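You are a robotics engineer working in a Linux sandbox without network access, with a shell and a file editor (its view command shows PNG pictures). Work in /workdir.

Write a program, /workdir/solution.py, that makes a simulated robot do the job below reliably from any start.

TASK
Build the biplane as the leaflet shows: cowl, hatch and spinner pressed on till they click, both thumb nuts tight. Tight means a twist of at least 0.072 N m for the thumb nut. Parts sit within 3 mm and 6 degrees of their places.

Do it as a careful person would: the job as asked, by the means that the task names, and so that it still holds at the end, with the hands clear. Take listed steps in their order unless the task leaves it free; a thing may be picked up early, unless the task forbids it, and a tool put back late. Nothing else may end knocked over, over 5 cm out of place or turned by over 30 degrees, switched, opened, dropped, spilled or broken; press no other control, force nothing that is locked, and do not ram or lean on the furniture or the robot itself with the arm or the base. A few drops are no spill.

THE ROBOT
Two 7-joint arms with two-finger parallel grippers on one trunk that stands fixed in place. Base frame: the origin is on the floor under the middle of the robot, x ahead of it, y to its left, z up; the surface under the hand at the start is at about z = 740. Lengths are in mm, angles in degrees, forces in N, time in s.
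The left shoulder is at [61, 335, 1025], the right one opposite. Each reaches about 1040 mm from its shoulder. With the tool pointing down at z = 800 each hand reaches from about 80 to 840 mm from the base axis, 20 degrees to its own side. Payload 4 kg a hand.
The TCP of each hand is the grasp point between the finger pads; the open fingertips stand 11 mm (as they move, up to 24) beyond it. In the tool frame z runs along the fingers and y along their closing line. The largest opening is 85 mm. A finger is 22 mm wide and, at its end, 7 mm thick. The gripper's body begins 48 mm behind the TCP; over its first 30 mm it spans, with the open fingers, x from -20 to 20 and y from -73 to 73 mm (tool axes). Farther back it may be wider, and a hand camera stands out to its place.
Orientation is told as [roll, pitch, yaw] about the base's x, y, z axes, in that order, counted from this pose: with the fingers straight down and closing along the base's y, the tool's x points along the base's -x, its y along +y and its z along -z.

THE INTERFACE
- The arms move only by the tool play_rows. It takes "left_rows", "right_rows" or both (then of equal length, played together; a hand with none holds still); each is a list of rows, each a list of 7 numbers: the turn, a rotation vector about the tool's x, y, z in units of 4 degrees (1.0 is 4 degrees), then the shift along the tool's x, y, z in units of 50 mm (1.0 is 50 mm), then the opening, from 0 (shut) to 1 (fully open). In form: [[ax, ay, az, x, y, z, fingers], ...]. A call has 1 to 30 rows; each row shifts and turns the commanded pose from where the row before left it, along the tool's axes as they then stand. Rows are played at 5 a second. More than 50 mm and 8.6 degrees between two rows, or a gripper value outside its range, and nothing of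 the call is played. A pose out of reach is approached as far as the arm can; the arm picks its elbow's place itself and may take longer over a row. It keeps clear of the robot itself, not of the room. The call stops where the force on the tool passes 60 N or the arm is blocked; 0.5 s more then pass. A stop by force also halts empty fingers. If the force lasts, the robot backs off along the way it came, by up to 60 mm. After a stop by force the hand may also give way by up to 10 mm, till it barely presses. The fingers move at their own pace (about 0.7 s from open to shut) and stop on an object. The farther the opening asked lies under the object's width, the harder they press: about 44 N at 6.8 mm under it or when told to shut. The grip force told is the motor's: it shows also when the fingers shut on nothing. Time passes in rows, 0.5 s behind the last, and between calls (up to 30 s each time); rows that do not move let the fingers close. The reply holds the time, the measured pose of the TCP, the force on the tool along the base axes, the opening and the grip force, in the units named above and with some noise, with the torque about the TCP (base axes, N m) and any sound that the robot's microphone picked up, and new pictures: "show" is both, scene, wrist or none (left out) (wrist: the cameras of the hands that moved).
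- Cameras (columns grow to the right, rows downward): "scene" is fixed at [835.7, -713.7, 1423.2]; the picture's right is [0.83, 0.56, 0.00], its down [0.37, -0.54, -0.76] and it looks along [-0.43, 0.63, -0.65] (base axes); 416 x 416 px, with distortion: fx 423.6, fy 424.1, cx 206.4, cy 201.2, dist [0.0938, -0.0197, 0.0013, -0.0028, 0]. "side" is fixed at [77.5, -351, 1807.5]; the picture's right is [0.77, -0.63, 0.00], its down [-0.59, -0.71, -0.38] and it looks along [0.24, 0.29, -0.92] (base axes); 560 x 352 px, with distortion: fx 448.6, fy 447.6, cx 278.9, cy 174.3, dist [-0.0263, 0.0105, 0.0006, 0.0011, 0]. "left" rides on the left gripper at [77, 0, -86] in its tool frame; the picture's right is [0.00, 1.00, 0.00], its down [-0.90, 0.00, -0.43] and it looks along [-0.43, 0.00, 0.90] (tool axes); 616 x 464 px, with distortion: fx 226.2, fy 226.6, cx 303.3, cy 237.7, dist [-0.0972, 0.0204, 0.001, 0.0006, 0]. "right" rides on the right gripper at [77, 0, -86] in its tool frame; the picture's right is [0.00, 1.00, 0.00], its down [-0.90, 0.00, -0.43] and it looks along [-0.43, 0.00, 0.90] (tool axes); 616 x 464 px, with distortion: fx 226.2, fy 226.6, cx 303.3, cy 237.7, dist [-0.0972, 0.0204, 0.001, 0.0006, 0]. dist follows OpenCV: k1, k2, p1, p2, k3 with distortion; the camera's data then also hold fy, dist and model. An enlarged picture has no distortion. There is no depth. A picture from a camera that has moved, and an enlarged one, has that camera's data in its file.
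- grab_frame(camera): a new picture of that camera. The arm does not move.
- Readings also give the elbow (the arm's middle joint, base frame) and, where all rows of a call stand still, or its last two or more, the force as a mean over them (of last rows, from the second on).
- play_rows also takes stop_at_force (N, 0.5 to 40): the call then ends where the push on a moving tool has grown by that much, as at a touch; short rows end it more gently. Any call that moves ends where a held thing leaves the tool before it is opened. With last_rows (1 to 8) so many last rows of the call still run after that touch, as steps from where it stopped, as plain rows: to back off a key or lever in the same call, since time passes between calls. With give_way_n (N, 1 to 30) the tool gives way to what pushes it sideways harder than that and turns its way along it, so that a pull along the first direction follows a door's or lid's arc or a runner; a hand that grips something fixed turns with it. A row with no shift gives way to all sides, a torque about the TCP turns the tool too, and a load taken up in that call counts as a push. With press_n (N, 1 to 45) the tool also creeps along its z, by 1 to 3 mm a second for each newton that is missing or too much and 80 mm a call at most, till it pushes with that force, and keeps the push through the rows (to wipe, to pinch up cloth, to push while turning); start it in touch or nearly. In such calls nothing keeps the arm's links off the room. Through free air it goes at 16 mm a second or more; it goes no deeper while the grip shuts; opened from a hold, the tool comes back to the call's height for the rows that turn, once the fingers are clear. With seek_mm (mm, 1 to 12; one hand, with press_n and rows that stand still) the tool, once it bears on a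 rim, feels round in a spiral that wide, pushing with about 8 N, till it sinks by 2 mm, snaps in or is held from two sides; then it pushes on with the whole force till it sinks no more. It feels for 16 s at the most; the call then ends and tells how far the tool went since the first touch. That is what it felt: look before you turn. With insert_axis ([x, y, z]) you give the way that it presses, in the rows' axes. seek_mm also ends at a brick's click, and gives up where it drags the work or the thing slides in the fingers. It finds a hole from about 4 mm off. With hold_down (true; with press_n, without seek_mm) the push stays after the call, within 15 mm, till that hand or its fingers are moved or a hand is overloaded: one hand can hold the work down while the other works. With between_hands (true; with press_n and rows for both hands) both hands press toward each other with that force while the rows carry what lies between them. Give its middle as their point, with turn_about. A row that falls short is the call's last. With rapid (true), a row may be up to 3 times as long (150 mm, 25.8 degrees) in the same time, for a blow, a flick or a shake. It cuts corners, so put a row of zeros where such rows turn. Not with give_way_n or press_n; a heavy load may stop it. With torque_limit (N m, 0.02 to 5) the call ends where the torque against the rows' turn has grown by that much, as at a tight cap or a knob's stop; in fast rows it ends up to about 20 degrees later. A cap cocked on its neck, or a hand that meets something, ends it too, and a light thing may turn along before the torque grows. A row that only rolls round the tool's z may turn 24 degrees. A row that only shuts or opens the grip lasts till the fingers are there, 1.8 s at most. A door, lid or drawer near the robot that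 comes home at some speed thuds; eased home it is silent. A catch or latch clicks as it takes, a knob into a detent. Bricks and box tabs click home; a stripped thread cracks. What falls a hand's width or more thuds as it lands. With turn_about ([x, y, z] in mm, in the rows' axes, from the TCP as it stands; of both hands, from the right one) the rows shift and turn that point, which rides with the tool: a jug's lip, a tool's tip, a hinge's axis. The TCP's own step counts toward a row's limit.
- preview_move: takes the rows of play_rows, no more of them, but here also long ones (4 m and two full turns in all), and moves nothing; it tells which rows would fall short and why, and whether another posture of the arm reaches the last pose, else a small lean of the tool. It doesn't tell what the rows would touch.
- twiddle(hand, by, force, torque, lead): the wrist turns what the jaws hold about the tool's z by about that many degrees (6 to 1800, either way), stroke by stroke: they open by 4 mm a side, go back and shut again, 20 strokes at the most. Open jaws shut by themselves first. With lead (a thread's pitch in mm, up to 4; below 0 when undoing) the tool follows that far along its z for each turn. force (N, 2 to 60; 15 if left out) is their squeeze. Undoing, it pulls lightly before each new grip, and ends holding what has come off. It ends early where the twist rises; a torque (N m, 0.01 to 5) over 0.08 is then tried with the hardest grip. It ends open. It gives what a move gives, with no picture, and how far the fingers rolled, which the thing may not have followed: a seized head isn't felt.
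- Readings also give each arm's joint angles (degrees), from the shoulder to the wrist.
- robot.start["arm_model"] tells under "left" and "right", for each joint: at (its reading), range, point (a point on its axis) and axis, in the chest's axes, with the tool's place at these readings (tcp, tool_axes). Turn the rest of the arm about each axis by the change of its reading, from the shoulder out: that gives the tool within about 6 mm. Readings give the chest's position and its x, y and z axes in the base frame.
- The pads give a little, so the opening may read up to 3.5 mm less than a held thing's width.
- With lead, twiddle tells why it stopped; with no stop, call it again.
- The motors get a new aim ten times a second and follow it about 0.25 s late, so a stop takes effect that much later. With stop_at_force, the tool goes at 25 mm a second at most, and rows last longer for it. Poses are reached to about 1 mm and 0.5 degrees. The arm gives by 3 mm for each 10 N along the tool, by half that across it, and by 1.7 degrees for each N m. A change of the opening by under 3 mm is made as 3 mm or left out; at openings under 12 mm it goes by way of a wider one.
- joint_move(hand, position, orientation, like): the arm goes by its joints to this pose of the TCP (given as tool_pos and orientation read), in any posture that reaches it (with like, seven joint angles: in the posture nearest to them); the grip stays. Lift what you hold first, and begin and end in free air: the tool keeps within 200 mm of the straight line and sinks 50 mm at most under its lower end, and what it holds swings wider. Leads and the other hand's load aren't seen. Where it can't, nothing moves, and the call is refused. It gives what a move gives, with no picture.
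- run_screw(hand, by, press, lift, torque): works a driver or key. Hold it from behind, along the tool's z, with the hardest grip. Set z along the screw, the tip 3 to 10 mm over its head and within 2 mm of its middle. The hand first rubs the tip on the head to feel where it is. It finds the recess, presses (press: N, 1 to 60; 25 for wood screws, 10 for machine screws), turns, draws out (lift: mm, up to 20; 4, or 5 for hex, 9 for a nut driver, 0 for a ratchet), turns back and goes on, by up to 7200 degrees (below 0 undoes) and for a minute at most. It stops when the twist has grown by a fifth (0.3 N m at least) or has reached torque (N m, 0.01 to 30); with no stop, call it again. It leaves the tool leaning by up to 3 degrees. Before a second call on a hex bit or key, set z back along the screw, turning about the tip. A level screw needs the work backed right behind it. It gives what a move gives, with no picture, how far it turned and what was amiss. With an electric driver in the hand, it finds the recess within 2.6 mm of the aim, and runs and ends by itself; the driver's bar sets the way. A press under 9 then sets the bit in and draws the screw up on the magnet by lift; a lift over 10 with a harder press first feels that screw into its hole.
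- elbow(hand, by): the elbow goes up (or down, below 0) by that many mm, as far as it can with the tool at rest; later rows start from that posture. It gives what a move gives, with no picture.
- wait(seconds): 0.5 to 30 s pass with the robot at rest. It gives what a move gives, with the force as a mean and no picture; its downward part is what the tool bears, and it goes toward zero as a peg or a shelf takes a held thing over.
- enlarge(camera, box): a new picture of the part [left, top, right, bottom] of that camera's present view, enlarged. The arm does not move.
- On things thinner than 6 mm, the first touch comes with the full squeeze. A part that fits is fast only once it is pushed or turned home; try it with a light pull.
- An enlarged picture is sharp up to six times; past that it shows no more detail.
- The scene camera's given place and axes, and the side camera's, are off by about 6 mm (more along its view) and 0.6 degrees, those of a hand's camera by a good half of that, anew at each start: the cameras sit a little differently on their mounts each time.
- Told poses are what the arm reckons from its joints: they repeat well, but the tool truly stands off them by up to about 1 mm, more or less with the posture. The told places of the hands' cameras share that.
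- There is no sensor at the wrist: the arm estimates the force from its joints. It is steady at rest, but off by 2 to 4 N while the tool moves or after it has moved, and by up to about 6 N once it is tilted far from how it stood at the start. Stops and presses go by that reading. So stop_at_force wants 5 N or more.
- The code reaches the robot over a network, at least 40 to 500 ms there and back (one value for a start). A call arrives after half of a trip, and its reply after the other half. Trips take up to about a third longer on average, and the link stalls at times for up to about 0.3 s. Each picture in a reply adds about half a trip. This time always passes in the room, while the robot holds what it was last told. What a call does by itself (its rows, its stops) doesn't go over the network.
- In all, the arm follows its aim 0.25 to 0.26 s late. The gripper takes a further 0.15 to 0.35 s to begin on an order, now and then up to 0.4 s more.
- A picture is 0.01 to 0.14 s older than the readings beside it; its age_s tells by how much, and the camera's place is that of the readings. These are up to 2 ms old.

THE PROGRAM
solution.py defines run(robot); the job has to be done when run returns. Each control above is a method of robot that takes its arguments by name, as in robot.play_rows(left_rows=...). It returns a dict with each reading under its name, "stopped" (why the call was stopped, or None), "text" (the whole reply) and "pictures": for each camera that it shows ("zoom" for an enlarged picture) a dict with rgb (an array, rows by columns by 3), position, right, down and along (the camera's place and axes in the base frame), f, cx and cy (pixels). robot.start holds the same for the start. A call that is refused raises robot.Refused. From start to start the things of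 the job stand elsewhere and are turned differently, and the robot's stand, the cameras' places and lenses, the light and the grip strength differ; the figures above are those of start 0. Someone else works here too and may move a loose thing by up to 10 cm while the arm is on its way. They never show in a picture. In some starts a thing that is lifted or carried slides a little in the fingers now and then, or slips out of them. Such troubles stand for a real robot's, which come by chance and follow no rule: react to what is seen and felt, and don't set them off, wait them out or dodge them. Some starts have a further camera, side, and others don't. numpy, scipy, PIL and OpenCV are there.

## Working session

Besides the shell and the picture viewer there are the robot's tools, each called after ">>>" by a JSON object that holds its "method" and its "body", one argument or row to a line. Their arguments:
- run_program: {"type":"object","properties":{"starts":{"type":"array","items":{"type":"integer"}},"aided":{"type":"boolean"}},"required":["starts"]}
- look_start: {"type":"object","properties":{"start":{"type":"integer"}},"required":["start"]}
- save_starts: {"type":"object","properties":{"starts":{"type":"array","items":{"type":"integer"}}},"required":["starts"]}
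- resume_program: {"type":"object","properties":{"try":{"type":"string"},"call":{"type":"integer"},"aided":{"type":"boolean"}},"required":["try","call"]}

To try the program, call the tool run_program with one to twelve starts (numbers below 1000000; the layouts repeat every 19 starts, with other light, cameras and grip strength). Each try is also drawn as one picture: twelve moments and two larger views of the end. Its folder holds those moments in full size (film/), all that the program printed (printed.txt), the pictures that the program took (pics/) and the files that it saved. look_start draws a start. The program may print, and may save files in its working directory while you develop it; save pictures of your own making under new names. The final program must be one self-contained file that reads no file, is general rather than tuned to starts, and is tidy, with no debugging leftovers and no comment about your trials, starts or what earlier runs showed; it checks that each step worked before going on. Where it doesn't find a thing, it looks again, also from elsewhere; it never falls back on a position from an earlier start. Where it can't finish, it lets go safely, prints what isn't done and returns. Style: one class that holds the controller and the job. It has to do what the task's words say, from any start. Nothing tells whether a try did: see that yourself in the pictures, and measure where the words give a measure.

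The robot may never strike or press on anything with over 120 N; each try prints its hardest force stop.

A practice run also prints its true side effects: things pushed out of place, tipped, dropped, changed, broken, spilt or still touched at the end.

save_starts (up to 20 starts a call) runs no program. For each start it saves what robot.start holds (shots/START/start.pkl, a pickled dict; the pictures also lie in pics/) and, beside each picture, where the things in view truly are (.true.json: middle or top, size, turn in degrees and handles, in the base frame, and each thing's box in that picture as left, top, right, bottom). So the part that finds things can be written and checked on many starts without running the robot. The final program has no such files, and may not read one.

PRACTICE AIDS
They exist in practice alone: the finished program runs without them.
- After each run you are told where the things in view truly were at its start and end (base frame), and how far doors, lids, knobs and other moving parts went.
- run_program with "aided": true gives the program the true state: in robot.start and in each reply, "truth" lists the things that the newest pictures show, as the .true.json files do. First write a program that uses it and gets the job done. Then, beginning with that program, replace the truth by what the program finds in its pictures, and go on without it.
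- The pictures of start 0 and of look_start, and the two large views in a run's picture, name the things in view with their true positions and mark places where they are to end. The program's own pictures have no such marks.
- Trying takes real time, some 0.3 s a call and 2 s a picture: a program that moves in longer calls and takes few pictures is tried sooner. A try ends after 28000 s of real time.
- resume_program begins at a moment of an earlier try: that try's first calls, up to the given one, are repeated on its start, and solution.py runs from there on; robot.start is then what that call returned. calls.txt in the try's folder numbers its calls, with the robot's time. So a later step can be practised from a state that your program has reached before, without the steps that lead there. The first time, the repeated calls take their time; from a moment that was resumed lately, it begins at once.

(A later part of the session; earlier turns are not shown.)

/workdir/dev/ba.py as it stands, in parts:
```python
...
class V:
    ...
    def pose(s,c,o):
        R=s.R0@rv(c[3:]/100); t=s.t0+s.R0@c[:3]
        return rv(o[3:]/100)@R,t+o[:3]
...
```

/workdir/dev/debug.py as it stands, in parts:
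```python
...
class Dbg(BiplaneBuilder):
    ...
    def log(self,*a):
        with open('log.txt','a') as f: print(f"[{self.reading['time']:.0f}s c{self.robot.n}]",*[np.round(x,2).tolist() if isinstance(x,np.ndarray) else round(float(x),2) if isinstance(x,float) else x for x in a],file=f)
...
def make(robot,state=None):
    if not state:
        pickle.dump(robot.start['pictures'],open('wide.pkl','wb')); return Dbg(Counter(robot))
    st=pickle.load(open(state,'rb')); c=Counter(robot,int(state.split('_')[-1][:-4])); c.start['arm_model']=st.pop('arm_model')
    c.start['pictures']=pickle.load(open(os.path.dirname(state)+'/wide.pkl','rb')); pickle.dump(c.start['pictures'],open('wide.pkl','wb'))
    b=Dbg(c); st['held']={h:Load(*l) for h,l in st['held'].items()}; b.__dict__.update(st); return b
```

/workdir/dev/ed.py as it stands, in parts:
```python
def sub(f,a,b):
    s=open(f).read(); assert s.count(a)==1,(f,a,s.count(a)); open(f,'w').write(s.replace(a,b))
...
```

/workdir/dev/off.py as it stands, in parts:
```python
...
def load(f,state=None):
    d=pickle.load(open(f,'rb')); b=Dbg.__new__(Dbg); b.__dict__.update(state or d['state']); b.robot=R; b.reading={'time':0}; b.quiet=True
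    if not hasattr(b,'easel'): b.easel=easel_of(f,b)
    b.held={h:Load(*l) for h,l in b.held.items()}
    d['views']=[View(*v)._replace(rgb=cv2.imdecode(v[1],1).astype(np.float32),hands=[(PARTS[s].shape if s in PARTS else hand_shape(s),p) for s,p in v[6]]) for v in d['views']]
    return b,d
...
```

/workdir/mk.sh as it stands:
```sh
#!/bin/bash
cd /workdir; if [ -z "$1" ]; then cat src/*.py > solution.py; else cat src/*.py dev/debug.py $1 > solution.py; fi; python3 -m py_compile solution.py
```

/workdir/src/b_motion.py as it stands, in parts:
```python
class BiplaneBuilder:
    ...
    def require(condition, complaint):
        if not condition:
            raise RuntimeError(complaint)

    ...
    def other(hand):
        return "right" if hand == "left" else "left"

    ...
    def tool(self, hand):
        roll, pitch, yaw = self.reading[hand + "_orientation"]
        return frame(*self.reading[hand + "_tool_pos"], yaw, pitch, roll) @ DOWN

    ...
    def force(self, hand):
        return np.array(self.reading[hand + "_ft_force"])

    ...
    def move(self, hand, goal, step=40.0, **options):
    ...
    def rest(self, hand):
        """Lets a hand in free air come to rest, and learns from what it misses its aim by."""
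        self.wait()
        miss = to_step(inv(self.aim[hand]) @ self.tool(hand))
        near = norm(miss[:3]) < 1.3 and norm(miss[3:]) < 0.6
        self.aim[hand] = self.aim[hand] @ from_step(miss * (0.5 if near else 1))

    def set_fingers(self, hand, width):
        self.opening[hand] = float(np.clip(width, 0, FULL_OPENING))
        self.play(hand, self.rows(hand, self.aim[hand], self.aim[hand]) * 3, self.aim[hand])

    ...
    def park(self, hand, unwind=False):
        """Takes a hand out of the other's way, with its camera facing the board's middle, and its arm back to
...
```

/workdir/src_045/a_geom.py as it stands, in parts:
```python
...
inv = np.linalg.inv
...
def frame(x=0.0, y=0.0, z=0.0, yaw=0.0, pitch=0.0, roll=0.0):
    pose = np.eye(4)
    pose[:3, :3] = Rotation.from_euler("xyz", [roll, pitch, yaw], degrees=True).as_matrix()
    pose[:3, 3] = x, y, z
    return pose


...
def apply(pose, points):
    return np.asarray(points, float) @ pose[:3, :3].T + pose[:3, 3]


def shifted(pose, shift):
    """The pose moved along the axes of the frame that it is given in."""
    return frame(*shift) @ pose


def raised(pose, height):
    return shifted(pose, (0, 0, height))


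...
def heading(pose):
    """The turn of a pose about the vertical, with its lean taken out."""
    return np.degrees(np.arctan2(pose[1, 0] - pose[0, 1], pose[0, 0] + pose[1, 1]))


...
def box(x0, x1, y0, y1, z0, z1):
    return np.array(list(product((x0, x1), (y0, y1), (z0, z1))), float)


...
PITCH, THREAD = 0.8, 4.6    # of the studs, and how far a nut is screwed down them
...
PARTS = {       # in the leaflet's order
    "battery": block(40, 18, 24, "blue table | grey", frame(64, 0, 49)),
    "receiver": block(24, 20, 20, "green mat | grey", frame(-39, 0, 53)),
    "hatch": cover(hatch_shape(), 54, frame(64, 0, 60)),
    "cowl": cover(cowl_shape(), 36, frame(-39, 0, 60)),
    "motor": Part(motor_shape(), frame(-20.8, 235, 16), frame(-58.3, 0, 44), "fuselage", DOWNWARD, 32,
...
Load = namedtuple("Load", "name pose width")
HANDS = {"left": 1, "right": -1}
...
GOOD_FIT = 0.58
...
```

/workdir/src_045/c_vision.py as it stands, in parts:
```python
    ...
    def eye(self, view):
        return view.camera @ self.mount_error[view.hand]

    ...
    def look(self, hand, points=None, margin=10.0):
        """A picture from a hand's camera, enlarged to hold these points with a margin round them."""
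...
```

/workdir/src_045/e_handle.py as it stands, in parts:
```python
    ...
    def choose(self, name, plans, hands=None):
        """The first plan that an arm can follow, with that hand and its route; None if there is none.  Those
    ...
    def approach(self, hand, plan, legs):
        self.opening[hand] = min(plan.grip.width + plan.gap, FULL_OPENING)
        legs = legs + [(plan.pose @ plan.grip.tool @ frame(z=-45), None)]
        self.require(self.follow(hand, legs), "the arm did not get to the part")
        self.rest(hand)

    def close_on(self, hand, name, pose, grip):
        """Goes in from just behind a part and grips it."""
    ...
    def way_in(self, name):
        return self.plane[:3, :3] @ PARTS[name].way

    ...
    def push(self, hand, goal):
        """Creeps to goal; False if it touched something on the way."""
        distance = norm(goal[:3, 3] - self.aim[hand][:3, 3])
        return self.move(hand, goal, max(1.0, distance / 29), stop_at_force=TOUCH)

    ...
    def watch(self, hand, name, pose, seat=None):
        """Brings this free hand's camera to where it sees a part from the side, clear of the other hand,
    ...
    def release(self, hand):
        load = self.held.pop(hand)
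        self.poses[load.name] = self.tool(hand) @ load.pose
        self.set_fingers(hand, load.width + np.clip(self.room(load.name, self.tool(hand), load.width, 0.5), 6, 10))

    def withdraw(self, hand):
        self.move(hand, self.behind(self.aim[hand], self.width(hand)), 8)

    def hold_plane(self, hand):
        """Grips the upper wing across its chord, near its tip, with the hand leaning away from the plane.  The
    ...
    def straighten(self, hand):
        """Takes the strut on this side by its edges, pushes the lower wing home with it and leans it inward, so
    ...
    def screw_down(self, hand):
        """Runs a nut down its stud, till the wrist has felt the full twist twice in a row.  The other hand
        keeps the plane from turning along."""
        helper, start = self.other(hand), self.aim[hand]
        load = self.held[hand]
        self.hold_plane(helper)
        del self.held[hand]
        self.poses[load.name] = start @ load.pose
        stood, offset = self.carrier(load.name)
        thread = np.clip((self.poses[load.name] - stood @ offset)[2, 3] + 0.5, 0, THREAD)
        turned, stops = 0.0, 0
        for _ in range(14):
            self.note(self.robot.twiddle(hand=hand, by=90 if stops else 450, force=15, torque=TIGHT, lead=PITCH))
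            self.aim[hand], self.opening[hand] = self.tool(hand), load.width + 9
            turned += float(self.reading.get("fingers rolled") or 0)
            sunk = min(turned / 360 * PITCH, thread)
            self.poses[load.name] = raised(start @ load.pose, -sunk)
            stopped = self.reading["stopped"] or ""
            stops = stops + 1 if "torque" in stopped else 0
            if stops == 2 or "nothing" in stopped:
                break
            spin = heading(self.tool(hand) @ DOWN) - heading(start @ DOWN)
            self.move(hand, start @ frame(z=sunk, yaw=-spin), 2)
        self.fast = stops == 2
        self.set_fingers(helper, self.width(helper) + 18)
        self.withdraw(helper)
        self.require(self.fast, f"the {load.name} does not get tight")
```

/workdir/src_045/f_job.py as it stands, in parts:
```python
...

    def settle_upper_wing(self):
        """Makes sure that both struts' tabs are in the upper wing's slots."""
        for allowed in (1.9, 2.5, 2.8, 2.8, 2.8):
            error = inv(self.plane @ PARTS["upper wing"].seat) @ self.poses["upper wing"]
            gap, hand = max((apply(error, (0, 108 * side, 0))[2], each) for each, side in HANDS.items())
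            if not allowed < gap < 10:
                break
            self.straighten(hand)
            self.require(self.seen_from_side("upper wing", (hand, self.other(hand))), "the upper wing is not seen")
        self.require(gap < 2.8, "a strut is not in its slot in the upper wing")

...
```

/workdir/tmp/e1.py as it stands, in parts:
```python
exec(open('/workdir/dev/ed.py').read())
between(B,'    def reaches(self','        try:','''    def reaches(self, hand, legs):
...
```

```bash
cd /workdir && cat > dev/r4.py <<'EOT'
def run(robot):
    b=make(robot,'/workdir/runs/045_start198/state_645.pkl')
    b.aim={h:b.tool(h) for h in HANDS}; b.opening={'left':85.0,'right':0.0}
    b.plane=b.board@frame(-0.1,1.5,0,0.2)
    b.poses['upper wing']=b.plane@frame(0,0,112.4)
    b.poses.pop('left nut',None); b.poses.pop('right nut',None)
    nut=b.plane@frame(0,24,124.6)
    b.held={'right':Load('left nut',inv(b.tool('right'))@nut,17.5)}
    k=[0]
    def spy(tag):
        r=robot.enlarge(camera='scene',box=[130,130,300,300]); k[0]+=1
        cv2.imwrite(f'spy{k[0]:02d}.jpg',r['pictures']['zoom']['rgb'][:,:,::-1])
        t=r['truth']
        if k[0]==1: print(t)
        pickle.dump(t,open(f'spy{k[0]:02d}.pkl','wb'))
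        print(k[0],tag,b.reading['left_tool_pos'],b.reading['left_orientation'],b.reading['left_ft_force'],b.reading['left_ft_torque'],'R',b.reading['right_ft_force'])
    note=b.note
    def n2(r):
        note(r); spy(r['text'][:0])
    b.note=n2
    spy('start')
    b.screw_down('right')
EOT
./mk.sh dev/r4.py
```

```text
(no output)
```

>>> {"method": "resume_program", "body": {
  "try": "045_start198",
  "call": 727,
  "aided": true
}}

```text
start 198: the program ran to its end; ended at 1327 s after 45 calls; force stops 0; side effects: none; picture: runs/046_start198/film.png
truly, at the start (base frame, mm): lower wing middle [643.0, 332.0, 768.0], turned -90.0 degrees; lower wing middle [563.0, -261.0, 768.0], turned -90.0 degrees; wing strut middle [576.0, 170.0, 799.0], turned -90.0 degrees; wing strut middle [576.0, -100.0, 799.0], turned -90.0 degrees; upper wing middle [643.0, -205.0, 768.0], turned -90.0 degrees; tailplane middle [564.0, 340.0, 766.0], turned -90.0 degrees; tail fin middle [645.0, 214.0, 781.0], turned -90.0 degrees; micro receiver middle [331.0, 244.0, 762.0], turned 57.0 degrees; two-cell battery middle [378.0, -260.0, 764.0], turned 170.0 degrees; nose motor middle [437.0, 270.0, 768.0], turned -90.0 degrees; small propeller middle [459.0, 370.0, 782.0], turned -90.0 degrees; thumb nut middle [369.0, -129.0, 758.0], turned -152.0 degrees; thumb nut middle [510.0, -143.0, 758.0], turned -171.0 degrees; top cowl middle [370.0, 189.0, 761.0], turned -66.0 degrees; canopy hatch middle [450.0, -110.0, 766.0], turned -63.0 degrees; spinner cone middle [419.0, -305.0, 781.0], turned -90.0 degrees
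truly, at the end (base frame, mm): lower wing middle [485.0, 113.0, 780.0], turned -90.0 degrees; lower wing middle [484.0, -40.0, 777.0], turned -91.0 degrees; wing strut middle [480.0, 145.0, 823.0], turned -90.0 degrees; wing strut middle [479.0, -74.0, 819.0], turned -91.0 degrees; upper wing middle [484.0, 37.0, 868.0], turned -90.0 degrees; tailplane middle [643.0, 35.0, 815.0], turned -90.0 degrees; tail fin middle [648.0, 35.0, 834.0], turned -90.0 degrees; micro receiver middle [441.0, 36.0, 815.0], turned -90.0 degrees; two-cell battery middle [544.0, 36.0, 813.0], turned 90.0 degrees; nose motor middle [400.0, 37.0, 796.0], turned -90.0 degrees; small propeller middle [388.0, 37.0, 795.0], turned -90.0 degrees; thumb nut middle [480.0, 60.0, 879.0], turned 147.0 degrees; thumb nut middle [441.0, -204.0, 758.0], turned -166.0 degrees; top cowl middle [441.0, 37.0, 821.0], turned -90.0 degrees; canopy hatch middle [544.0, 36.0, 826.0], turned -90.0 degrees; spinner cone middle [375.0, 37.0, 795.0], turned -90.0 degrees
26.0], 'size': [38.0, 54.0, 27.0], 'yaw': -90.0, 'tilt': 0, 'foot_top_z': [812.0, 839.0]}, {'name': 'spinner cone', 'centre': [375.0, 37.0, 795.0], 'size': [16.0, 16.0, 18.0], 'yaw': -90.0, 'tilt': 91, 'foot_top_z': [787.0, 804.0]}]
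1 start [509.5, 226.6, 999.1] [-0.1, -22.1, -89.9] [1.3, 0.1, -0.1] [-0.18, 0.03, -0.16] R [3.2, -1.2, 2.2]
2  [483.9, 212.3, 905.3] [-0.2, -45.1, -89.8] [2.2, -0.7, 1.6] [0.19, 0.15, -0.31] R [3.3, -1.6, 2.0]
3  [484.1, 212.3, 905.4] [-0.2, -45.0, -89.8] [2.3, -0.8, 1.7] [0.21, 0.15, -0.32] R [3.1, -1.3, 1.8]
4  [484.7, 201.8, 894.4] [-0.3, -45.0, -89.7] [0.4, -1.8, 1.3] [0.23, -0.02, -0.25] R [3.1, -1.4, 1.7]
5  [484.6, 201.6, 894.2] [-0.2, -45.0, -89.8] [1.5, -1.9, 1.8] [0.36, 0.07, -0.32] R [3.0, -1.3, 1.9]
6  [484.3, 180.0, 873.3] [-0.2, -45.0, -89.8] [0.5, 0.2, 0.9] [0.04, 0.18, -0.2] R [3.0, -1.5, 1.8]
7  [484.5, 180.6, 873.1] [0.3, -44.9, -90.0] [-0.1, -1.5, 0.3] [0.14, -0.01, -0.11] R [3.1, -1.7, 1.7]
8  [484.5, 180.7, 873.2] [0.3, -44.8, -90.0] [1.4, -1.3, 1.4] [0.22, -0.01, -0.37] R [1.7, -0.2, 0.3]
9  [484.2, 179.2, 873.8] [0.2, -45.0, -89.9] [2.0, -3.9, 1.9] [0.05, -0.05, -0.36] R [1.9, 5.6, -0.6]
10  [484.5, 180.6, 873.5] [0.3, -45.0, -90.0] [1.0, -2.0, -0.3] [0.03, 0.04, -0.34] R [3.0, 0.6, 2.2]
11  [484.5, 180.7, 873.6] [0.3, -45.0, -90.0] [0.0, -3.0, 0.5] [0.24, -0.04, -0.25] R [3.2, -1.0, 1.0]
12  [484.4, 180.7, 873.5] [0.3, -45.0, -90.1] [0.9, -2.1, 0.3] [0.03, 0.05, -0.35] R [1.2, -1.7, -0.2]
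13  [484.3, 180.0, 873.4] [0.2, -45.0, -90.0] [1.3, -4.3, 1.6] [0.18, 0.06, -0.36] R [2.0, 4.0, 2.6]
14  [484.6, 180.7, 873.4] [0.3, -44.8, -90.0] [-0.3, -2.4, 3.3] [0.45, -0.18, -0.17] R [4.1, -0.4, 1.0]
15  [484.6, 180.6, 873.4] [0.3, -44.9, -90.0] [-0.3, -2.5, 3.3] [0.47, -0.17, -0.19] R [0.4, 0.4, 1.5]
16  [484.5, 180.6, 873.2] [0.4, -44.7, -90.2] [1.3, -2.0, -0.1] [0.08, -0.07, -0.49] R [1.1, 0.7, 0.0]
17  [483.7, 179.0, 873.3] [0.3, -44.7, -90.2] [0.2, -5.7, 1.3] [0.42, -0.01, -0.25] R [2.5, 4.1, -2.2]
18  [484.3, 180.6, 873.4] [0.4, -44.7, -90.2] [-0.3, -1.5, 0.5] [0.08, -0.14, -0.35] R [0.6, -0.9, -0.1]
19  [484.2, 179.6, 873.2] [0.4, -44.7, -90.1] [-1.9, -4.3, 0.3] [0.17, -0.25, -0.09] R [3.0, 4.9, 1.4]
20  [484.4, 180.5, 873.2] [0.4, -44.8, -90.2] [0.0, -2.4, -0.3] [-0.05, -0.1, -0.34] R [1.6, -1.0, 0.3]
21  [484.6, 180.7, 873.3] [0.4, -44.8, -90.2] [0.4, -2.1, -0.5] [-0.11, -0.06, -0.27] R [1.5, -1.0, 0.4]
22  [484.1, 213.2, 905.8] [0.4, -44.7, -90.2] [-0.2, -2.5, -1.3] [0.0, -0.16, -0.32] R [1.6, -1.0, 0.4]
```

```bash
cd /workdir/runs/046_start198 && python3 - <<'EOT'
import pickle,glob
for f in sorted(glob.glob('spy*.pkl')):
    t=pickle.load(open(f,'rb'))
    print(f[3:5],[(x['name'][:7],[int(v) for v in x['centre']],x['tilt']) for x in t if x['name'] in('wing strut','upper wing','lower wing')])
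EOT
```

```text
01 [('lower w', [484, 114, 779], 2), ('lower w', [485, -39, 780], 1), ('wing st', [479, 146, 822], 1), ('wing st', [480, -72, 823], 1), ('upper w', [485, 37, 868], 0)]
02 [('lower w', [484, 114, 779], 2), ('lower w', [485, -39, 780], 1), ('wing st', [479, 146, 822], 1), ('wing st', [481, -71, 823], 1), ('upper w', [485, 37, 868], 0)]
03 [('lower w', [484, 114, 779], 2), ('lower w', [485, -39, 780], 1), ('wing st', [479, 146, 822], 1), ('wing st', [481, -71, 823], 1), ('upper w', [485, 37, 868], 0)]
04 [('lower w', [484, 114, 779], 2), ('lower w', [485, -39, 780], 1), ('wing st', [479, 146, 822], 1), ('wing st', [481, -71, 823], 1), ('upper w', [485, 37, 868], 0)]
05 [('lower w', [484, 114, 779], 2), ('lower w', [485, -39, 780], 1), ('wing st', [479, 146, 822], 1), ('wing st', [481, -71, 823], 1), ('upper w', [485, 37, 868], 0)]
06 [('lower w', [484, 114, 779], 2), ('lower w', [485, -39, 780], 1), ('wing st', [479, 146, 822], 1), ('wing st', [481, -71, 823], 1), ('upper w', [485, 37, 868], 0)]
07 [('lower w', [484, 114, 779], 2), ('lower w', [485, -39, 780], 1), ('wing st', [479, 146, 822], 1), ('wing st', [481, -71, 823], 1), ('upper w', [485, 37, 868], 0)]
08 [('lower w', [484, 113, 779], 1), ('lower w', [484, -40, 779], 1), ('wing st', [479, 145, 822], 1), ('wing st', [479, -72, 822], 1), ('upper w', [485, 37, 868], 0)]
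09 [('lower w', [484, 112, 781], 1), ('lower w', [484, -40, 779], 2), ('wing st', [479, 144, 824], 1), ('wing st', [480, -73, 821], 2), ('upper w', [485, 36, 869], 1)]
10 [('lower w', [484, 113, 779], 1), ('lower w', [485, -40, 778], 3), ('wing st', [479, 145, 822], 1), ('wing st', [479, -73, 820], 2), ('upper w', [485, 37, 869], 1)]
11 [('lower w', [484, 113, 779], 1), ('lower w', [485, -40, 778], 3), ('wing st', [479, 145, 822], 1), ('wing st', [479, -73, 820], 2), ('upper w', [485, 37, 869], 1)]
12 [('lower w', [483, 113, 779], 1), ('lower w', [484, -40, 778], 2), ('wing st', [478, 146, 822], 1), ('wing st', [479, -73, 820], 2), ('upper w', [485, 37, 869], 1)]
13 [('lower w', [483, 113, 781], 1), ('lower w', [484, -40, 779], 2), ('wing st', [478, 145, 824], 1), ('wing st', [479, -73, 821], 3), ('upper w', [485, 36, 869], 1)]
14 [('lower w', [484, 113, 780], 1), ('lower w', [484, -39, 778], 3), ('wing st', [479, 146, 823], 1), ('wing st', [480, -73, 820], 2), ('upper w', [485, 37, 869], 1)]
15 [('lower w', [484, 113, 780], 1), ('lower w', [484, -39, 778], 3), ('wing st', [479, 146, 823], 1), ('wing st', [480, -73, 820], 2), ('upper w', [485, 37, 869], 1)]
16 [('lower w', [485, 113, 780], 1), ('lower w', [484, -40, 777], 4), ('wing st', [480, 146, 823], 1), ('wing st', [479, -73, 819], 3), ('upper w', [485, 37, 868], 0)]
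17 [('lower w', [485, 112, 780], 1), ('lower w', [484, -41, 777], 4), ('wing st', [480, 144, 823], 1), ('wing st', [479, -75, 819], 3), ('upper w', [484, 35, 868], 0)]
18 [('lower w', [485, 113, 780], 1), ('lower w', [484, -40, 777], 4), ('wing st', [480, 145, 823], 1), ('wing st', [479, -73, 819], 3), ('upper w', [484, 37, 868], 0)]
19 [('lower w', [485, 112, 780], 1), ('lower w', [484, -41, 777], 4), ('wing st', [480, 145, 823], 1), ('wing st', [479, -74, 818], 3), ('upper w', [484, 36, 868], 0)]
20 [('lower w', [485, 113, 780], 1), ('lower w', [484, -40, 777], 4), ('wing st', [480, 145, 823], 1), ('wing st', [479, -74, 818], 3), ('upper w', [484, 37, 868], 0)]
21 [('lower w', [485, 113, 780], 1), ('lower w', [484, -40, 777], 3), ('wing st', [480, 145, 823], 1), ('wing st', [479, -74, 819], 3), ('upper w', [484, 37, 868], 0)]
22 [('lower w', [485, 113, 780], 1), ('lower w', [484, -40, 777], 3), ('wing st', [480, 145, 823], 1), ('wing st', [479, -74, 819], 3), ('upper w', [484, 37, 868], 0)]
```

```bash
cd /workdir; ls start0 start0/pics
```

```text
start0:
pics

start0/pics:
000_left.json
000_left.png
000_right.json
000_right.png
000_scene.json
000_scene.png
000_side.json
000_side.png
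```

View /workdir/runs/045_start197/film.png

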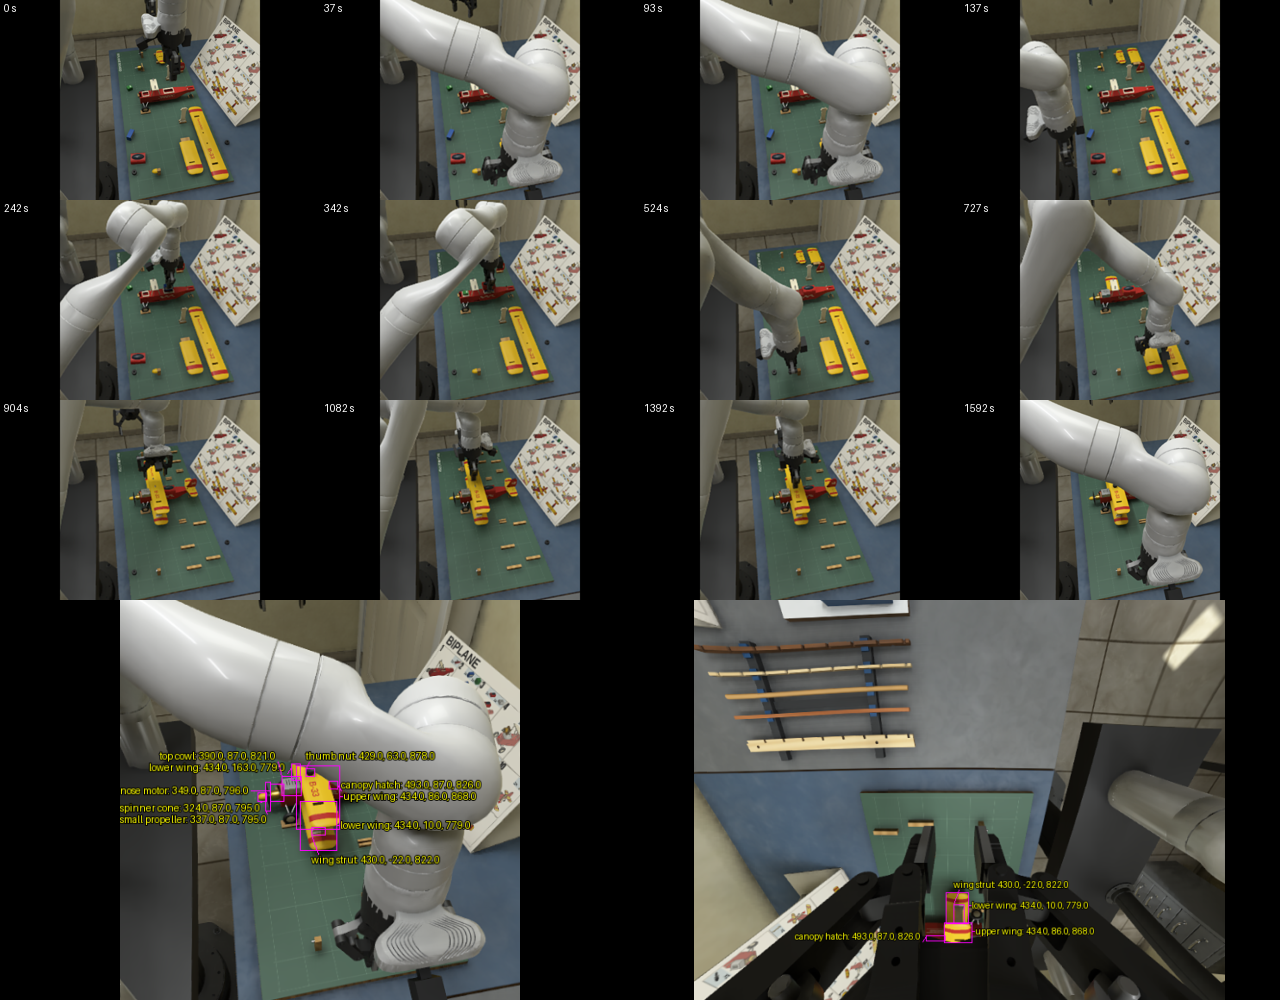

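```bash
cd /workdir && cat dev/ed.py && python3 - <<'EOT'
exec(open('/workdir/dev/ed.py').read())
sub(E,'''        helper, start = self.other(hand), self.aim[hand]
        load = self.held[hand]
        self.hold_plane(helper)
        del self.held[hand]
        self.poses[load.name] = start @ load.pose
''','''        helper, load = self.other(hand), self.held[hand]
        self.hold_plane(helper)
        del self.held[hand]
        self.poses[load.name] = first = self.aim[hand] @ load.pose
        start = self.aim[hand] @ frame(load.pose[0, 3])     # the tool on the nut's axis
''')
sub(E,"self.poses[load.name] = raised(start @ load.pose, -sunk)","self.poses[load.name] = raised(first, -sunk)")
sub(E,"thread = np.clip((self.poses[load.name] - stood @ offset)[2, 3] + 0.5, 0, THREAD)","thread = np.clip((first - stood @ offset)[2, 3] + 0.5, 0, THREAD)")
sub(F,'''    def settle_upper_wing(self):''','''    def spread_of_wings(self, hand):
        """How much farther apart than in the leaflet the two wings are at the strut on this side."""
        names, side = (hand + " wing", "upper wing"), HANDS[hand]
        self.park(self.other(hand))
        self.require(self.watch(hand, names[0], self.poses[names[0]]), f"the {hand} strut is out of sight")
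        self.rest(hand)
        view, heights = self.look(hand, apply(self.plane, box(-24, 34, 0, 165 * side, 25, 120))), []
        for name in names:
            seat = self.plane @ PARTS[name].seat
            fit = self.fit([view], name, self.poses[name], (1.5, 1.5, 0.7, 2, 0.5, 0.7))
            self.require(fit.score >= GOOD_FIT, f"the {name} is not to be made out")
            self.poses[name] = fit.pose
            heights.append(((fit.pose @ inv(seat) - np.eye(4)) @ self.plane @ (0, 108 * side, 70, 1))[2])
        return heights[1] - heights[0]

    def settle_upper_wing(self):''')
EOT
cat > dev/r4.py <<'EOT'
def run(robot):
    b=make(robot,'/workdir/runs/045_start198/state_810.pkl')
    def spy(tag):
        t=robot.enlarge(camera='scene',box=[130,130,300,300])['truth']
        b.log(tag,[(x['name'][:7],[int(v) for v in x['centre']],x['tilt']) for x in t if x['name'] in('wing strut','upper wing','lower wing')])
    for h in HANDS: b.log('SPREAD',h,b.spread_of_wings(h))
    b.park('right'); spy('before')
    b.straighten('right')
    for h in HANDS: b.log('SPREAD',h,b.spread_of_wings(h))
    b.park('right'); spy('after')
EOT
./mk.sh dev/r4.py
```

```text
def sub(f,a,b):
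    s=open(f).read(); assert s.count(a)==1,(f,a,s.count(a)); open(f,'w').write(s.replace(a,b))
def between(f,a,b,new):
    s=open(f).read(); i=s.index(a); j=s.index(b,i) if b else len(s); open(f,'w').write(s[:i]+new+s[j:])
A,B,C,D,E,F=['/workdir/src/'+n for n in ('a_geom.py','b_motion.py','c_vision.py','d_search.py','e_handle.py','f_job.py')]
```

>>> {"method": "resume_program", "body": {
  "try": "045_start198",
  "call": 810,
  "aided": true
}}

```text
start 198: the program ran to its end; ended at 1625 s after 44 calls; force stops 0; side effects: none; picture: runs/047_start198/film.png
truly, at the start (base frame, mm): lower wing middle [643.0, 332.0, 768.0], turned -90.0 degrees; lower wing middle [563.0, -261.0, 768.0], turned -90.0 degrees; wing strut middle [576.0, 170.0, 799.0], turned -90.0 degrees; wing strut middle [576.0, -100.0, 799.0], turned -90.0 degrees; upper wing middle [643.0, -205.0, 768.0], turned -90.0 degrees; tailplane middle [564.0, 340.0, 766.0], turned -90.0 degrees; tail fin middle [645.0, 214.0, 781.0], turned -90.0 degrees; micro receiver middle [331.0, 244.0, 762.0], turned 57.0 degrees; two-cell battery middle [378.0, -260.0, 764.0], turned 170.0 degrees; nose motor middle [437.0, 270.0, 768.0], turned -90.0 degrees; small propeller middle [459.0, 370.0, 782.0], turned -90.0 degrees; thumb nut middle [369.0, -129.0, 758.0], turned -152.0 degrees; thumb nut middle [510.0, -143.0, 758.0], turned -171.0 degrees; top cowl middle [370.0, 189.0, 761.0], turned -66.0 degrees; canopy hatch middle [450.0, -110.0, 766.0], turned -63.0 degrees; spinner cone middle [419.0, -305.0, 781.0], turned -90.0 degrees
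truly, at the end (base frame, mm): lower wing middle [483.0, 114.0, 780.0], turned -89.0 degrees; lower wing middle [484.0, -41.0, 777.0], turned -90.0 degrees; wing strut middle [478.0, 146.0, 822.0], turned -89.0 degrees; wing strut middle [479.0, -76.0, 818.0], turned -90.0 degrees; upper wing middle [483.0, 38.0, 868.0], turned -90.0 degrees; tailplane middle [642.0, 38.0, 814.0], turned -90.0 degrees; tail fin middle [647.0, 38.0, 834.0], turned -90.0 degrees; nose motor middle [399.0, 37.0, 796.0], turned -90.0 degrees; small propeller middle [387.0, 37.0, 795.0], turned -90.0 degrees; thumb nut middle [479.0, 61.0, 878.0], turned 132.0 degrees; thumb nut middle [479.0, 13.0, 879.0], turned -123.0 degrees; top cowl middle [440.0, 37.0, 821.0], turned -90.0 degrees; canopy hatch middle [543.0, 37.0, 826.0], turned -90.0 degrees; spinner cone middle [374.0, 37.0, 795.0], turned -90.0 degrees; trailing edge strip middle [730.0, -477.0, 755.0], turned 6.0 degrees; top spar middle [733.0, -530.0, 756.0], turned 0.0 degrees
```

```bash
cd /workdir && cat runs/047_start198/log.txt | cut -c1-250
```

```text
[1558s c810] UNWIND right False [104.1, 68.6, 116.5, 83.3, -68.7, 117.2, -160.1]
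[1560s c812] !! NOT ARRIVED right [-529.23, 183.9, 30.37, 0.16, 0.57, 59.5] None
[1568s c815] watch True [3.0, 242.0, 133.0] [0.0, -21.8, -90.0]
[1569s c817] fit1 left wing 0.97 doubt 0.55 d [-1.0, 2.3, -0.3, 0.0, 0.0, -0.2]
[1569s c817] fit2 upper wing 0.94 doubt 0.82 d [-0.5, -0.7, -0.7, 0.0, -0.0, 0.0]
[1569s c817] SPREAD left 1.9
[1574s c821] watch True [4.0, -241.0, 134.0] [0.0, -22.2, 90.3]
[1575s c823] fit3 right wing 0.97 doubt 0.51 d [0.4, -1.1, -0.5, 2.5, 0.4, 0.0]
[1575s c823] fit4 upper wing 0.93 doubt 0.82 d [0.8, 0.3, 0.9, -0.3, 0.1, -0.0]
[1575s c823] SPREAD right 6.59
[1579s c825] before [('lower w', [483, 114, 780], 1), ('lower w', [484, -40, 777], 4), ('wing st', [477, 146, 822], 1), ('wing st', [479, -76, 818], 5), ('upper w', [483, 38, 868], 0)]
[1579s c825] STRAIGHTEN right
[1579s c826] PLAN right strut right grip [0.0, 0.0, 22.0, 47.0, -47.0, 81.0] gap 16 from [-0.6, -106.6, 33.0, 0.0, 0.0, 0.2] lean 60 to None 7.3s
[1596s c831] fingers right 0.0 -> 18.0 41.9
[1599s c833] push stopped left [0.1, 6.9, 0.1] dF [2.0, 0.0, -1.0] w 18.0
[1599s c833] !! PATH right -0.51 0 hand of 4
[1600s c834] !! PATH right -3.83 3 load of 9
[1603s c835] !! PATH right -1.05 0 hand of 6
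[1604s c836] RELEASE right strut rel seat [-0.3, -1.1, -0.5, -1.9, -0.4, -0.1]
[1606s c837] fingers right 28.0 -> 27.5 0.1
[1615s c842] watch True [2.0, 244.0, 132.0] [-0.2, -21.7, -89.6]
[1616s c844] fit5 left wing 0.97 doubt 0.55 d [0.2, 0.1, 0.2, -0.0, -0.1, -0.0]
[1616s c844] fit6 upper wing 0.94 doubt 0.82 d [-0.5, -0.5, -0.7, 0.2, -0.1, 0.0]
[1616s c844] SPREAD left 1.79
[1621s c848] watch True [5.0, -242.0, 131.0] [-0.3, -21.9, 90.5]
[1622s c850] fit7 right wing 0.96 doubt 0.50 d [0.2, -0.4, -0.2, -0.0, 0.1, -0.0]
[1622s c850] fit8 upper wing 0.94 doubt 0.83 d [0.6, 0.4, 0.5, -0.2, 0.1, -0.0]
[1622s c850] SPREAD right 6.58
[1625s c852] after [('lower w', [483, 114, 780], 1), ('lower w', [484, -41, 777], 4), ('wing st', [478, 146, 822], 1), ('wing st', [479, -76, 818], 5), ('upper w', [483, 38, 868], 0)]
```

```bash
cd /workdir && tail -5 runs/045_start198/calls.txt; cat > dev/r4.py <<'EOT'
def run(robot):
    b=make(robot,'/workdir/runs/045_start198/state_810.pkl'); b.aim={h:b.tool(h) for h in HANDS}
    def spy(tag):
        t=robot.enlarge(camera='scene',box=[130,130,300,300])['truth']+robot.grab_frame(camera='left')['truth']
        b.log(tag,b.force('right'),b.force('left'),{(x['name'][:7],*[int(v) for v in x['centre']],x['tilt']) for x in t if x['name'] in('wing strut','lower wing') and x['centre'][1]<0})
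    self=b; hand='right'
    for h in HANDS: b.park(h)
    name = hand + " strut"
    plans = (plan for plan in self.plans(name, self.plane @ PARTS[name].seat) if plan.grip.width > 10)
    choice = self.choose(name, plans, [hand])
    _, plan, legs = choice
    self.approach(hand, plan, legs)
    self.hold_plane('left')
    self.close_on(hand, name, plan.pose, plan.grip); spy('gripped')
    inward = self.way_in(hand + " wing"); self.nopath=True
    self.push(hand, shifted(self.aim[hand], inward * 7)); spy('pushed')
    foot = frame(*(self.tool(hand) @ self.held[hand].pose)[:3, 3] - inward, heading(self.plane))
    start = shifted(self.tool(hand), -inward)
    for lean in (0, 3.8, 6, 8, 10, 1.5):
        self.move(hand, foot @ frame(roll=HANDS[hand] * lean) @ inv(foot) @ start, 0.3); spy(f'lean {lean}')
    self.release(hand); spy('released')
    self.withdraw(hand)
    self.set_fingers('left', 76); self.withdraw('left')
    for h in HANDS: b.log('SPREAD',h,b.spread_of_wings(h))
    b.park('right'); spy('after')
EOT
./mk.sh dev/r4.py
```

```text
806 1616.5 s play_rows
807 1616.6 s preview_move
808 1618.6 s play_rows
809 1618.6 s preview_move
810 1622.4 s play_rows
```

>>> {"method": "resume_program", "body": {
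  "try": "045_start198",
  "call": 810,
  "aided": true
}}

```text
start 198: the program ran to its end; ended at 1629 s after 62 calls; force stops 0; side effects: none; picture: runs/048_start198/film.png
truly, at the start (base frame, mm): lower wing middle [643.0, 332.0, 768.0], turned -90.0 degrees; lower wing middle [563.0, -261.0, 768.0], turned -90.0 degrees; wing strut middle [576.0, 170.0, 799.0], turned -90.0 degrees; wing strut middle [576.0, -100.0, 799.0], turned -90.0 degrees; upper wing middle [643.0, -205.0, 768.0], turned -90.0 degrees; tailplane middle [564.0, 340.0, 766.0], turned -90.0 degrees; tail fin middle [645.0, 214.0, 781.0], turned -90.0 degrees; micro receiver middle [331.0, 244.0, 762.0], turned 57.0 degrees; two-cell battery middle [378.0, -260.0, 764.0], turned 170.0 degrees; nose motor middle [437.0, 270.0, 768.0], turned -90.0 degrees; small propeller middle [459.0, 370.0, 782.0], turned -90.0 degrees; thumb nut middle [369.0, -129.0, 758.0], turned -152.0 degrees; thumb nut middle [510.0, -143.0, 758.0], turned -171.0 degrees; top cowl middle [370.0, 189.0, 761.0], turned -66.0 degrees; canopy hatch middle [450.0, -110.0, 766.0], turned -63.0 degrees; spinner cone middle [419.0, -305.0, 781.0], turned -90.0 degrees
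truly, at the end (base frame, mm): lower wing middle [483.0, 114.0, 780.0], turned -89.0 degrees; lower wing middle [485.0, -42.0, 777.0], turned -90.0 degrees; wing strut middle [477.0, 146.0, 822.0], turned -89.0 degrees; wing strut middle [480.0, -78.0, 818.0], turned -90.0 degrees; upper wing middle [483.0, 38.0, 868.0], turned -89.0 degrees; tailplane middle [642.0, 39.0, 814.0], turned -90.0 degrees; tail fin middle [647.0, 39.0, 834.0], turned -89.0 degrees; nose motor middle [400.0, 37.0, 796.0], turned -89.0 degrees; small propeller middle [388.0, 36.0, 795.0], turned -89.0 degrees; thumb nut middle [479.0, 61.0, 879.0], turned 132.0 degrees; thumb nut middle [479.0, 13.0, 879.0], turned -122.0 degrees; top cowl middle [440.0, 37.0, 821.0], turned -89.0 degrees; canopy hatch middle [543.0, 38.0, 826.0], turned -89.0 degrees; spinner cone middle [375.0, 36.0, 795.0], turned -89.0 degrees; trailing edge strip middle [730.0, -477.0, 755.0], turned 6.0 degrees; top spar middle [733.0, -530.0, 756.0], turned 0.0 degrees
```

```bash
cd /workdir && cat runs/048_start198/log.txt | cut -c1-250
```

```text
[1558s c810] UNWIND right False [104.1, 68.6, 116.5, 83.3, -68.7, 117.2, -160.1]
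[1562s c813] PLAN right strut right grip [0.0, 0.0, 22.0, 47.0, -47.0, 81.0] gap 16 from [-0.6, -106.6, 33.0, 0.0, 0.0, 0.2] lean 60 to None 7.3s
[1577s c819] fit1 upper wing 0.95 doubt 0.59 d [-0.5, -0.6, -0.1, 0.0, -0.0, 0.1]
[1583s c823] fingers left 0.0 -> 58.0 41.6
[1588s c826] fingers right 0.0 -> 18.0 41.8
[1588s c826] gripped [-0.4, -1.1, -0.5] [1.2, -1.0, 1.5] {('lower w', 484, -40, 777, 4), ('wing st', 479, -76, 818, 5)}
[1591s c828] push stopped left [-0.6, 6.1, 0.5] dF [1.0, -1.0, 1.0] w 18.0
[1591s c828] pushed [0.9, -2.4, 0.5] [-0.3, -1.7, 1.5] {('lower w', 484, -40, 777, 4), ('wing st', 480, -75, 818, 5)}
[1593s c829] lean 0 [0.3, -0.8, 1.9] [-0.2, -1.9, 2.5] {('wing st', 480, -76, 818, 5), ('lower w', 485, -40, 777, 4)}
[1596s c830] lean 3.8 [2.7, -2.9, 1.2] [1.5, -1.6, 1.2] {('wing st', 480, -74, 818, 2), ('lower w', 484, -40, 777, 4)}
[1597s c831] lean 6 [2.4, -3.4, 0.7] [0.7, 0.9, 0.0] {('wing st', 480, -74, 819, 1), ('lower w', 485, -41, 778, 4)}
[1599s c832] lean 8 [3.1, -5.1, 1.5] [-1.2, 3.1, 0.6] {('wing st', 480, -73, 821, 0), ('lower w', 485, -41, 779, 4)}
[1601s c833] lean 10 [3.4, -6.1, 2.0] [-1.0, 4.2, -0.2] {('lower w', 486, -41, 779, 4), ('wing st', 481, -74, 821, 1)}
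[1606s c834] lean 1.5 [0.3, -3.3, 3.5] [-0.4, 0.8, -1.5] {('wing st', 480, -78, 817, 6), ('lower w', 485, -42, 776, 4)}
[1606s c834] RELEASE right strut rel seat [0.6, -2.5, -1.4, -2.1, 0.1, 0.1]
[1607s c835] fingers right 28.0 -> 27.5 0.1
[1607s c835] released [1.2, -0.8, -0.1] [0.1, 0.1, -0.6] {('lower w', 484, -43, 777, 4), ('wing st', 479, -78, 819, 5)}
[1612s c837] fingers left 76.0 -> 76.8 0.0
[1618s c842] watch True [3.0, 242.0, 133.0] [-0.5, -22.5, -89.3]
[1620s c844] fit2 left wing 0.97 doubt 0.56 d [-0.9, 2.4, -0.4, 0.0, 0.0, 0.1]
[1620s c844] fit3 upper wing 0.94 doubt 0.82 d [-0.3, -0.4, -0.8, 0.2, -0.0, 0.3]
[1620s c844] SPREAD left 2.18
[1625s c848] watch True [4.0, -241.0, 134.0] [0.2, -21.6, 90.2]
[1626s c850] fit4 right wing 0.98 doubt 0.50 d [0.8, -2.8, -0.7, 2.8, 0.4, 0.3]
[1626s c850] fit5 upper wing 0.95 doubt 0.81 d [0.8, 0.3, 0.8, -0.3, 0.1, -0.0]
[1626s c850] SPREAD right 6.8
[1628s c852] after [1.1, -0.4, -0.4] [0.0, -1.6, -0.7] {('wing st', 480, -78, 818, 5), ('lower w', 485, -42, 777, 4)}
```

```bash
cd /workdir && grep -c STRAIGHTEN runs/0{3,4}*/log.txt 2>/dev/null | grep -v ":0"; for f in $(grep -l STRAIGHTEN runs/04[1-5]*/log.txt); do echo $f; grep -B3 -A12 STRAIGHTEN $f | grep -E "STRAIGHTEN|fit.*upper|push|DONE|TROUBLE" | cut -c1-140; done
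```

```text
runs/036_start139/log.txt:9
runs/037_start139/log.txt:43
runs/039_start139/log.txt:1
runs/040_start163/log.txt:15
runs/041_start171/log.txt:1
runs/042_start184/log.txt:1
runs/045_start238/log.txt:1
runs/047_start198/log.txt:1
runs/041_start171/log.txt
[1273s c696] fit163 upper wing 0.72 doubt 0.09 d [-1.8, 0.3, 1.6, 1.8, -0.5, -0.4]
[1273s c696] STRAIGHTEN left
[1306s c706] push free left [-0.1, -1.8, 0.7] dF [1.0, 4.0, -1.0] w 18.0
[1330s c716] fit165 upper wing 0.99 doubt 0.26 d [0.0, -0.3, 0.6, 0.2, -0.1, -0.1]
runs/042_start184/log.txt
[1798s c969] fit211 upper wing 0.99 doubt 0.08 d [0.1, 0.9, 1.5, 1.6, -0.2, -0.8]
[1798s c969] STRAIGHTEN left
[1826s c979] push free left [-0.1, -2.4, -0.1] dF [1.0, 5.0, 1.0] w 18.0
[1849s c989] fit213 upper wing 0.99 doubt 0.26 d [-0.0, 0.2, 0.9, 0.2, 0.1, -0.7]
runs/045_start238/log.txt
[1157s c771] fit185 upper wing 1.00 doubt 0.07 d [0.2, 0.7, 1.5, -1.6, -0.2, 0.3]
[1157s c771] STRAIGHTEN right
[1180s c781] push stopped left [0.1, 5.3, 0.3] dF [-0.0, -1.0, 0.0] w 18.0
[1195s c790] fit187 upper wing 0.99 doubt 0.26 d [0.5, 0.2, 0.8, -0.2, 0.1, -0.1]
[1195s c790] ==== DONE upper wing True rel seat [0.5, 0.1, 0.9, -0.1, 0.0, -0.1]
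```

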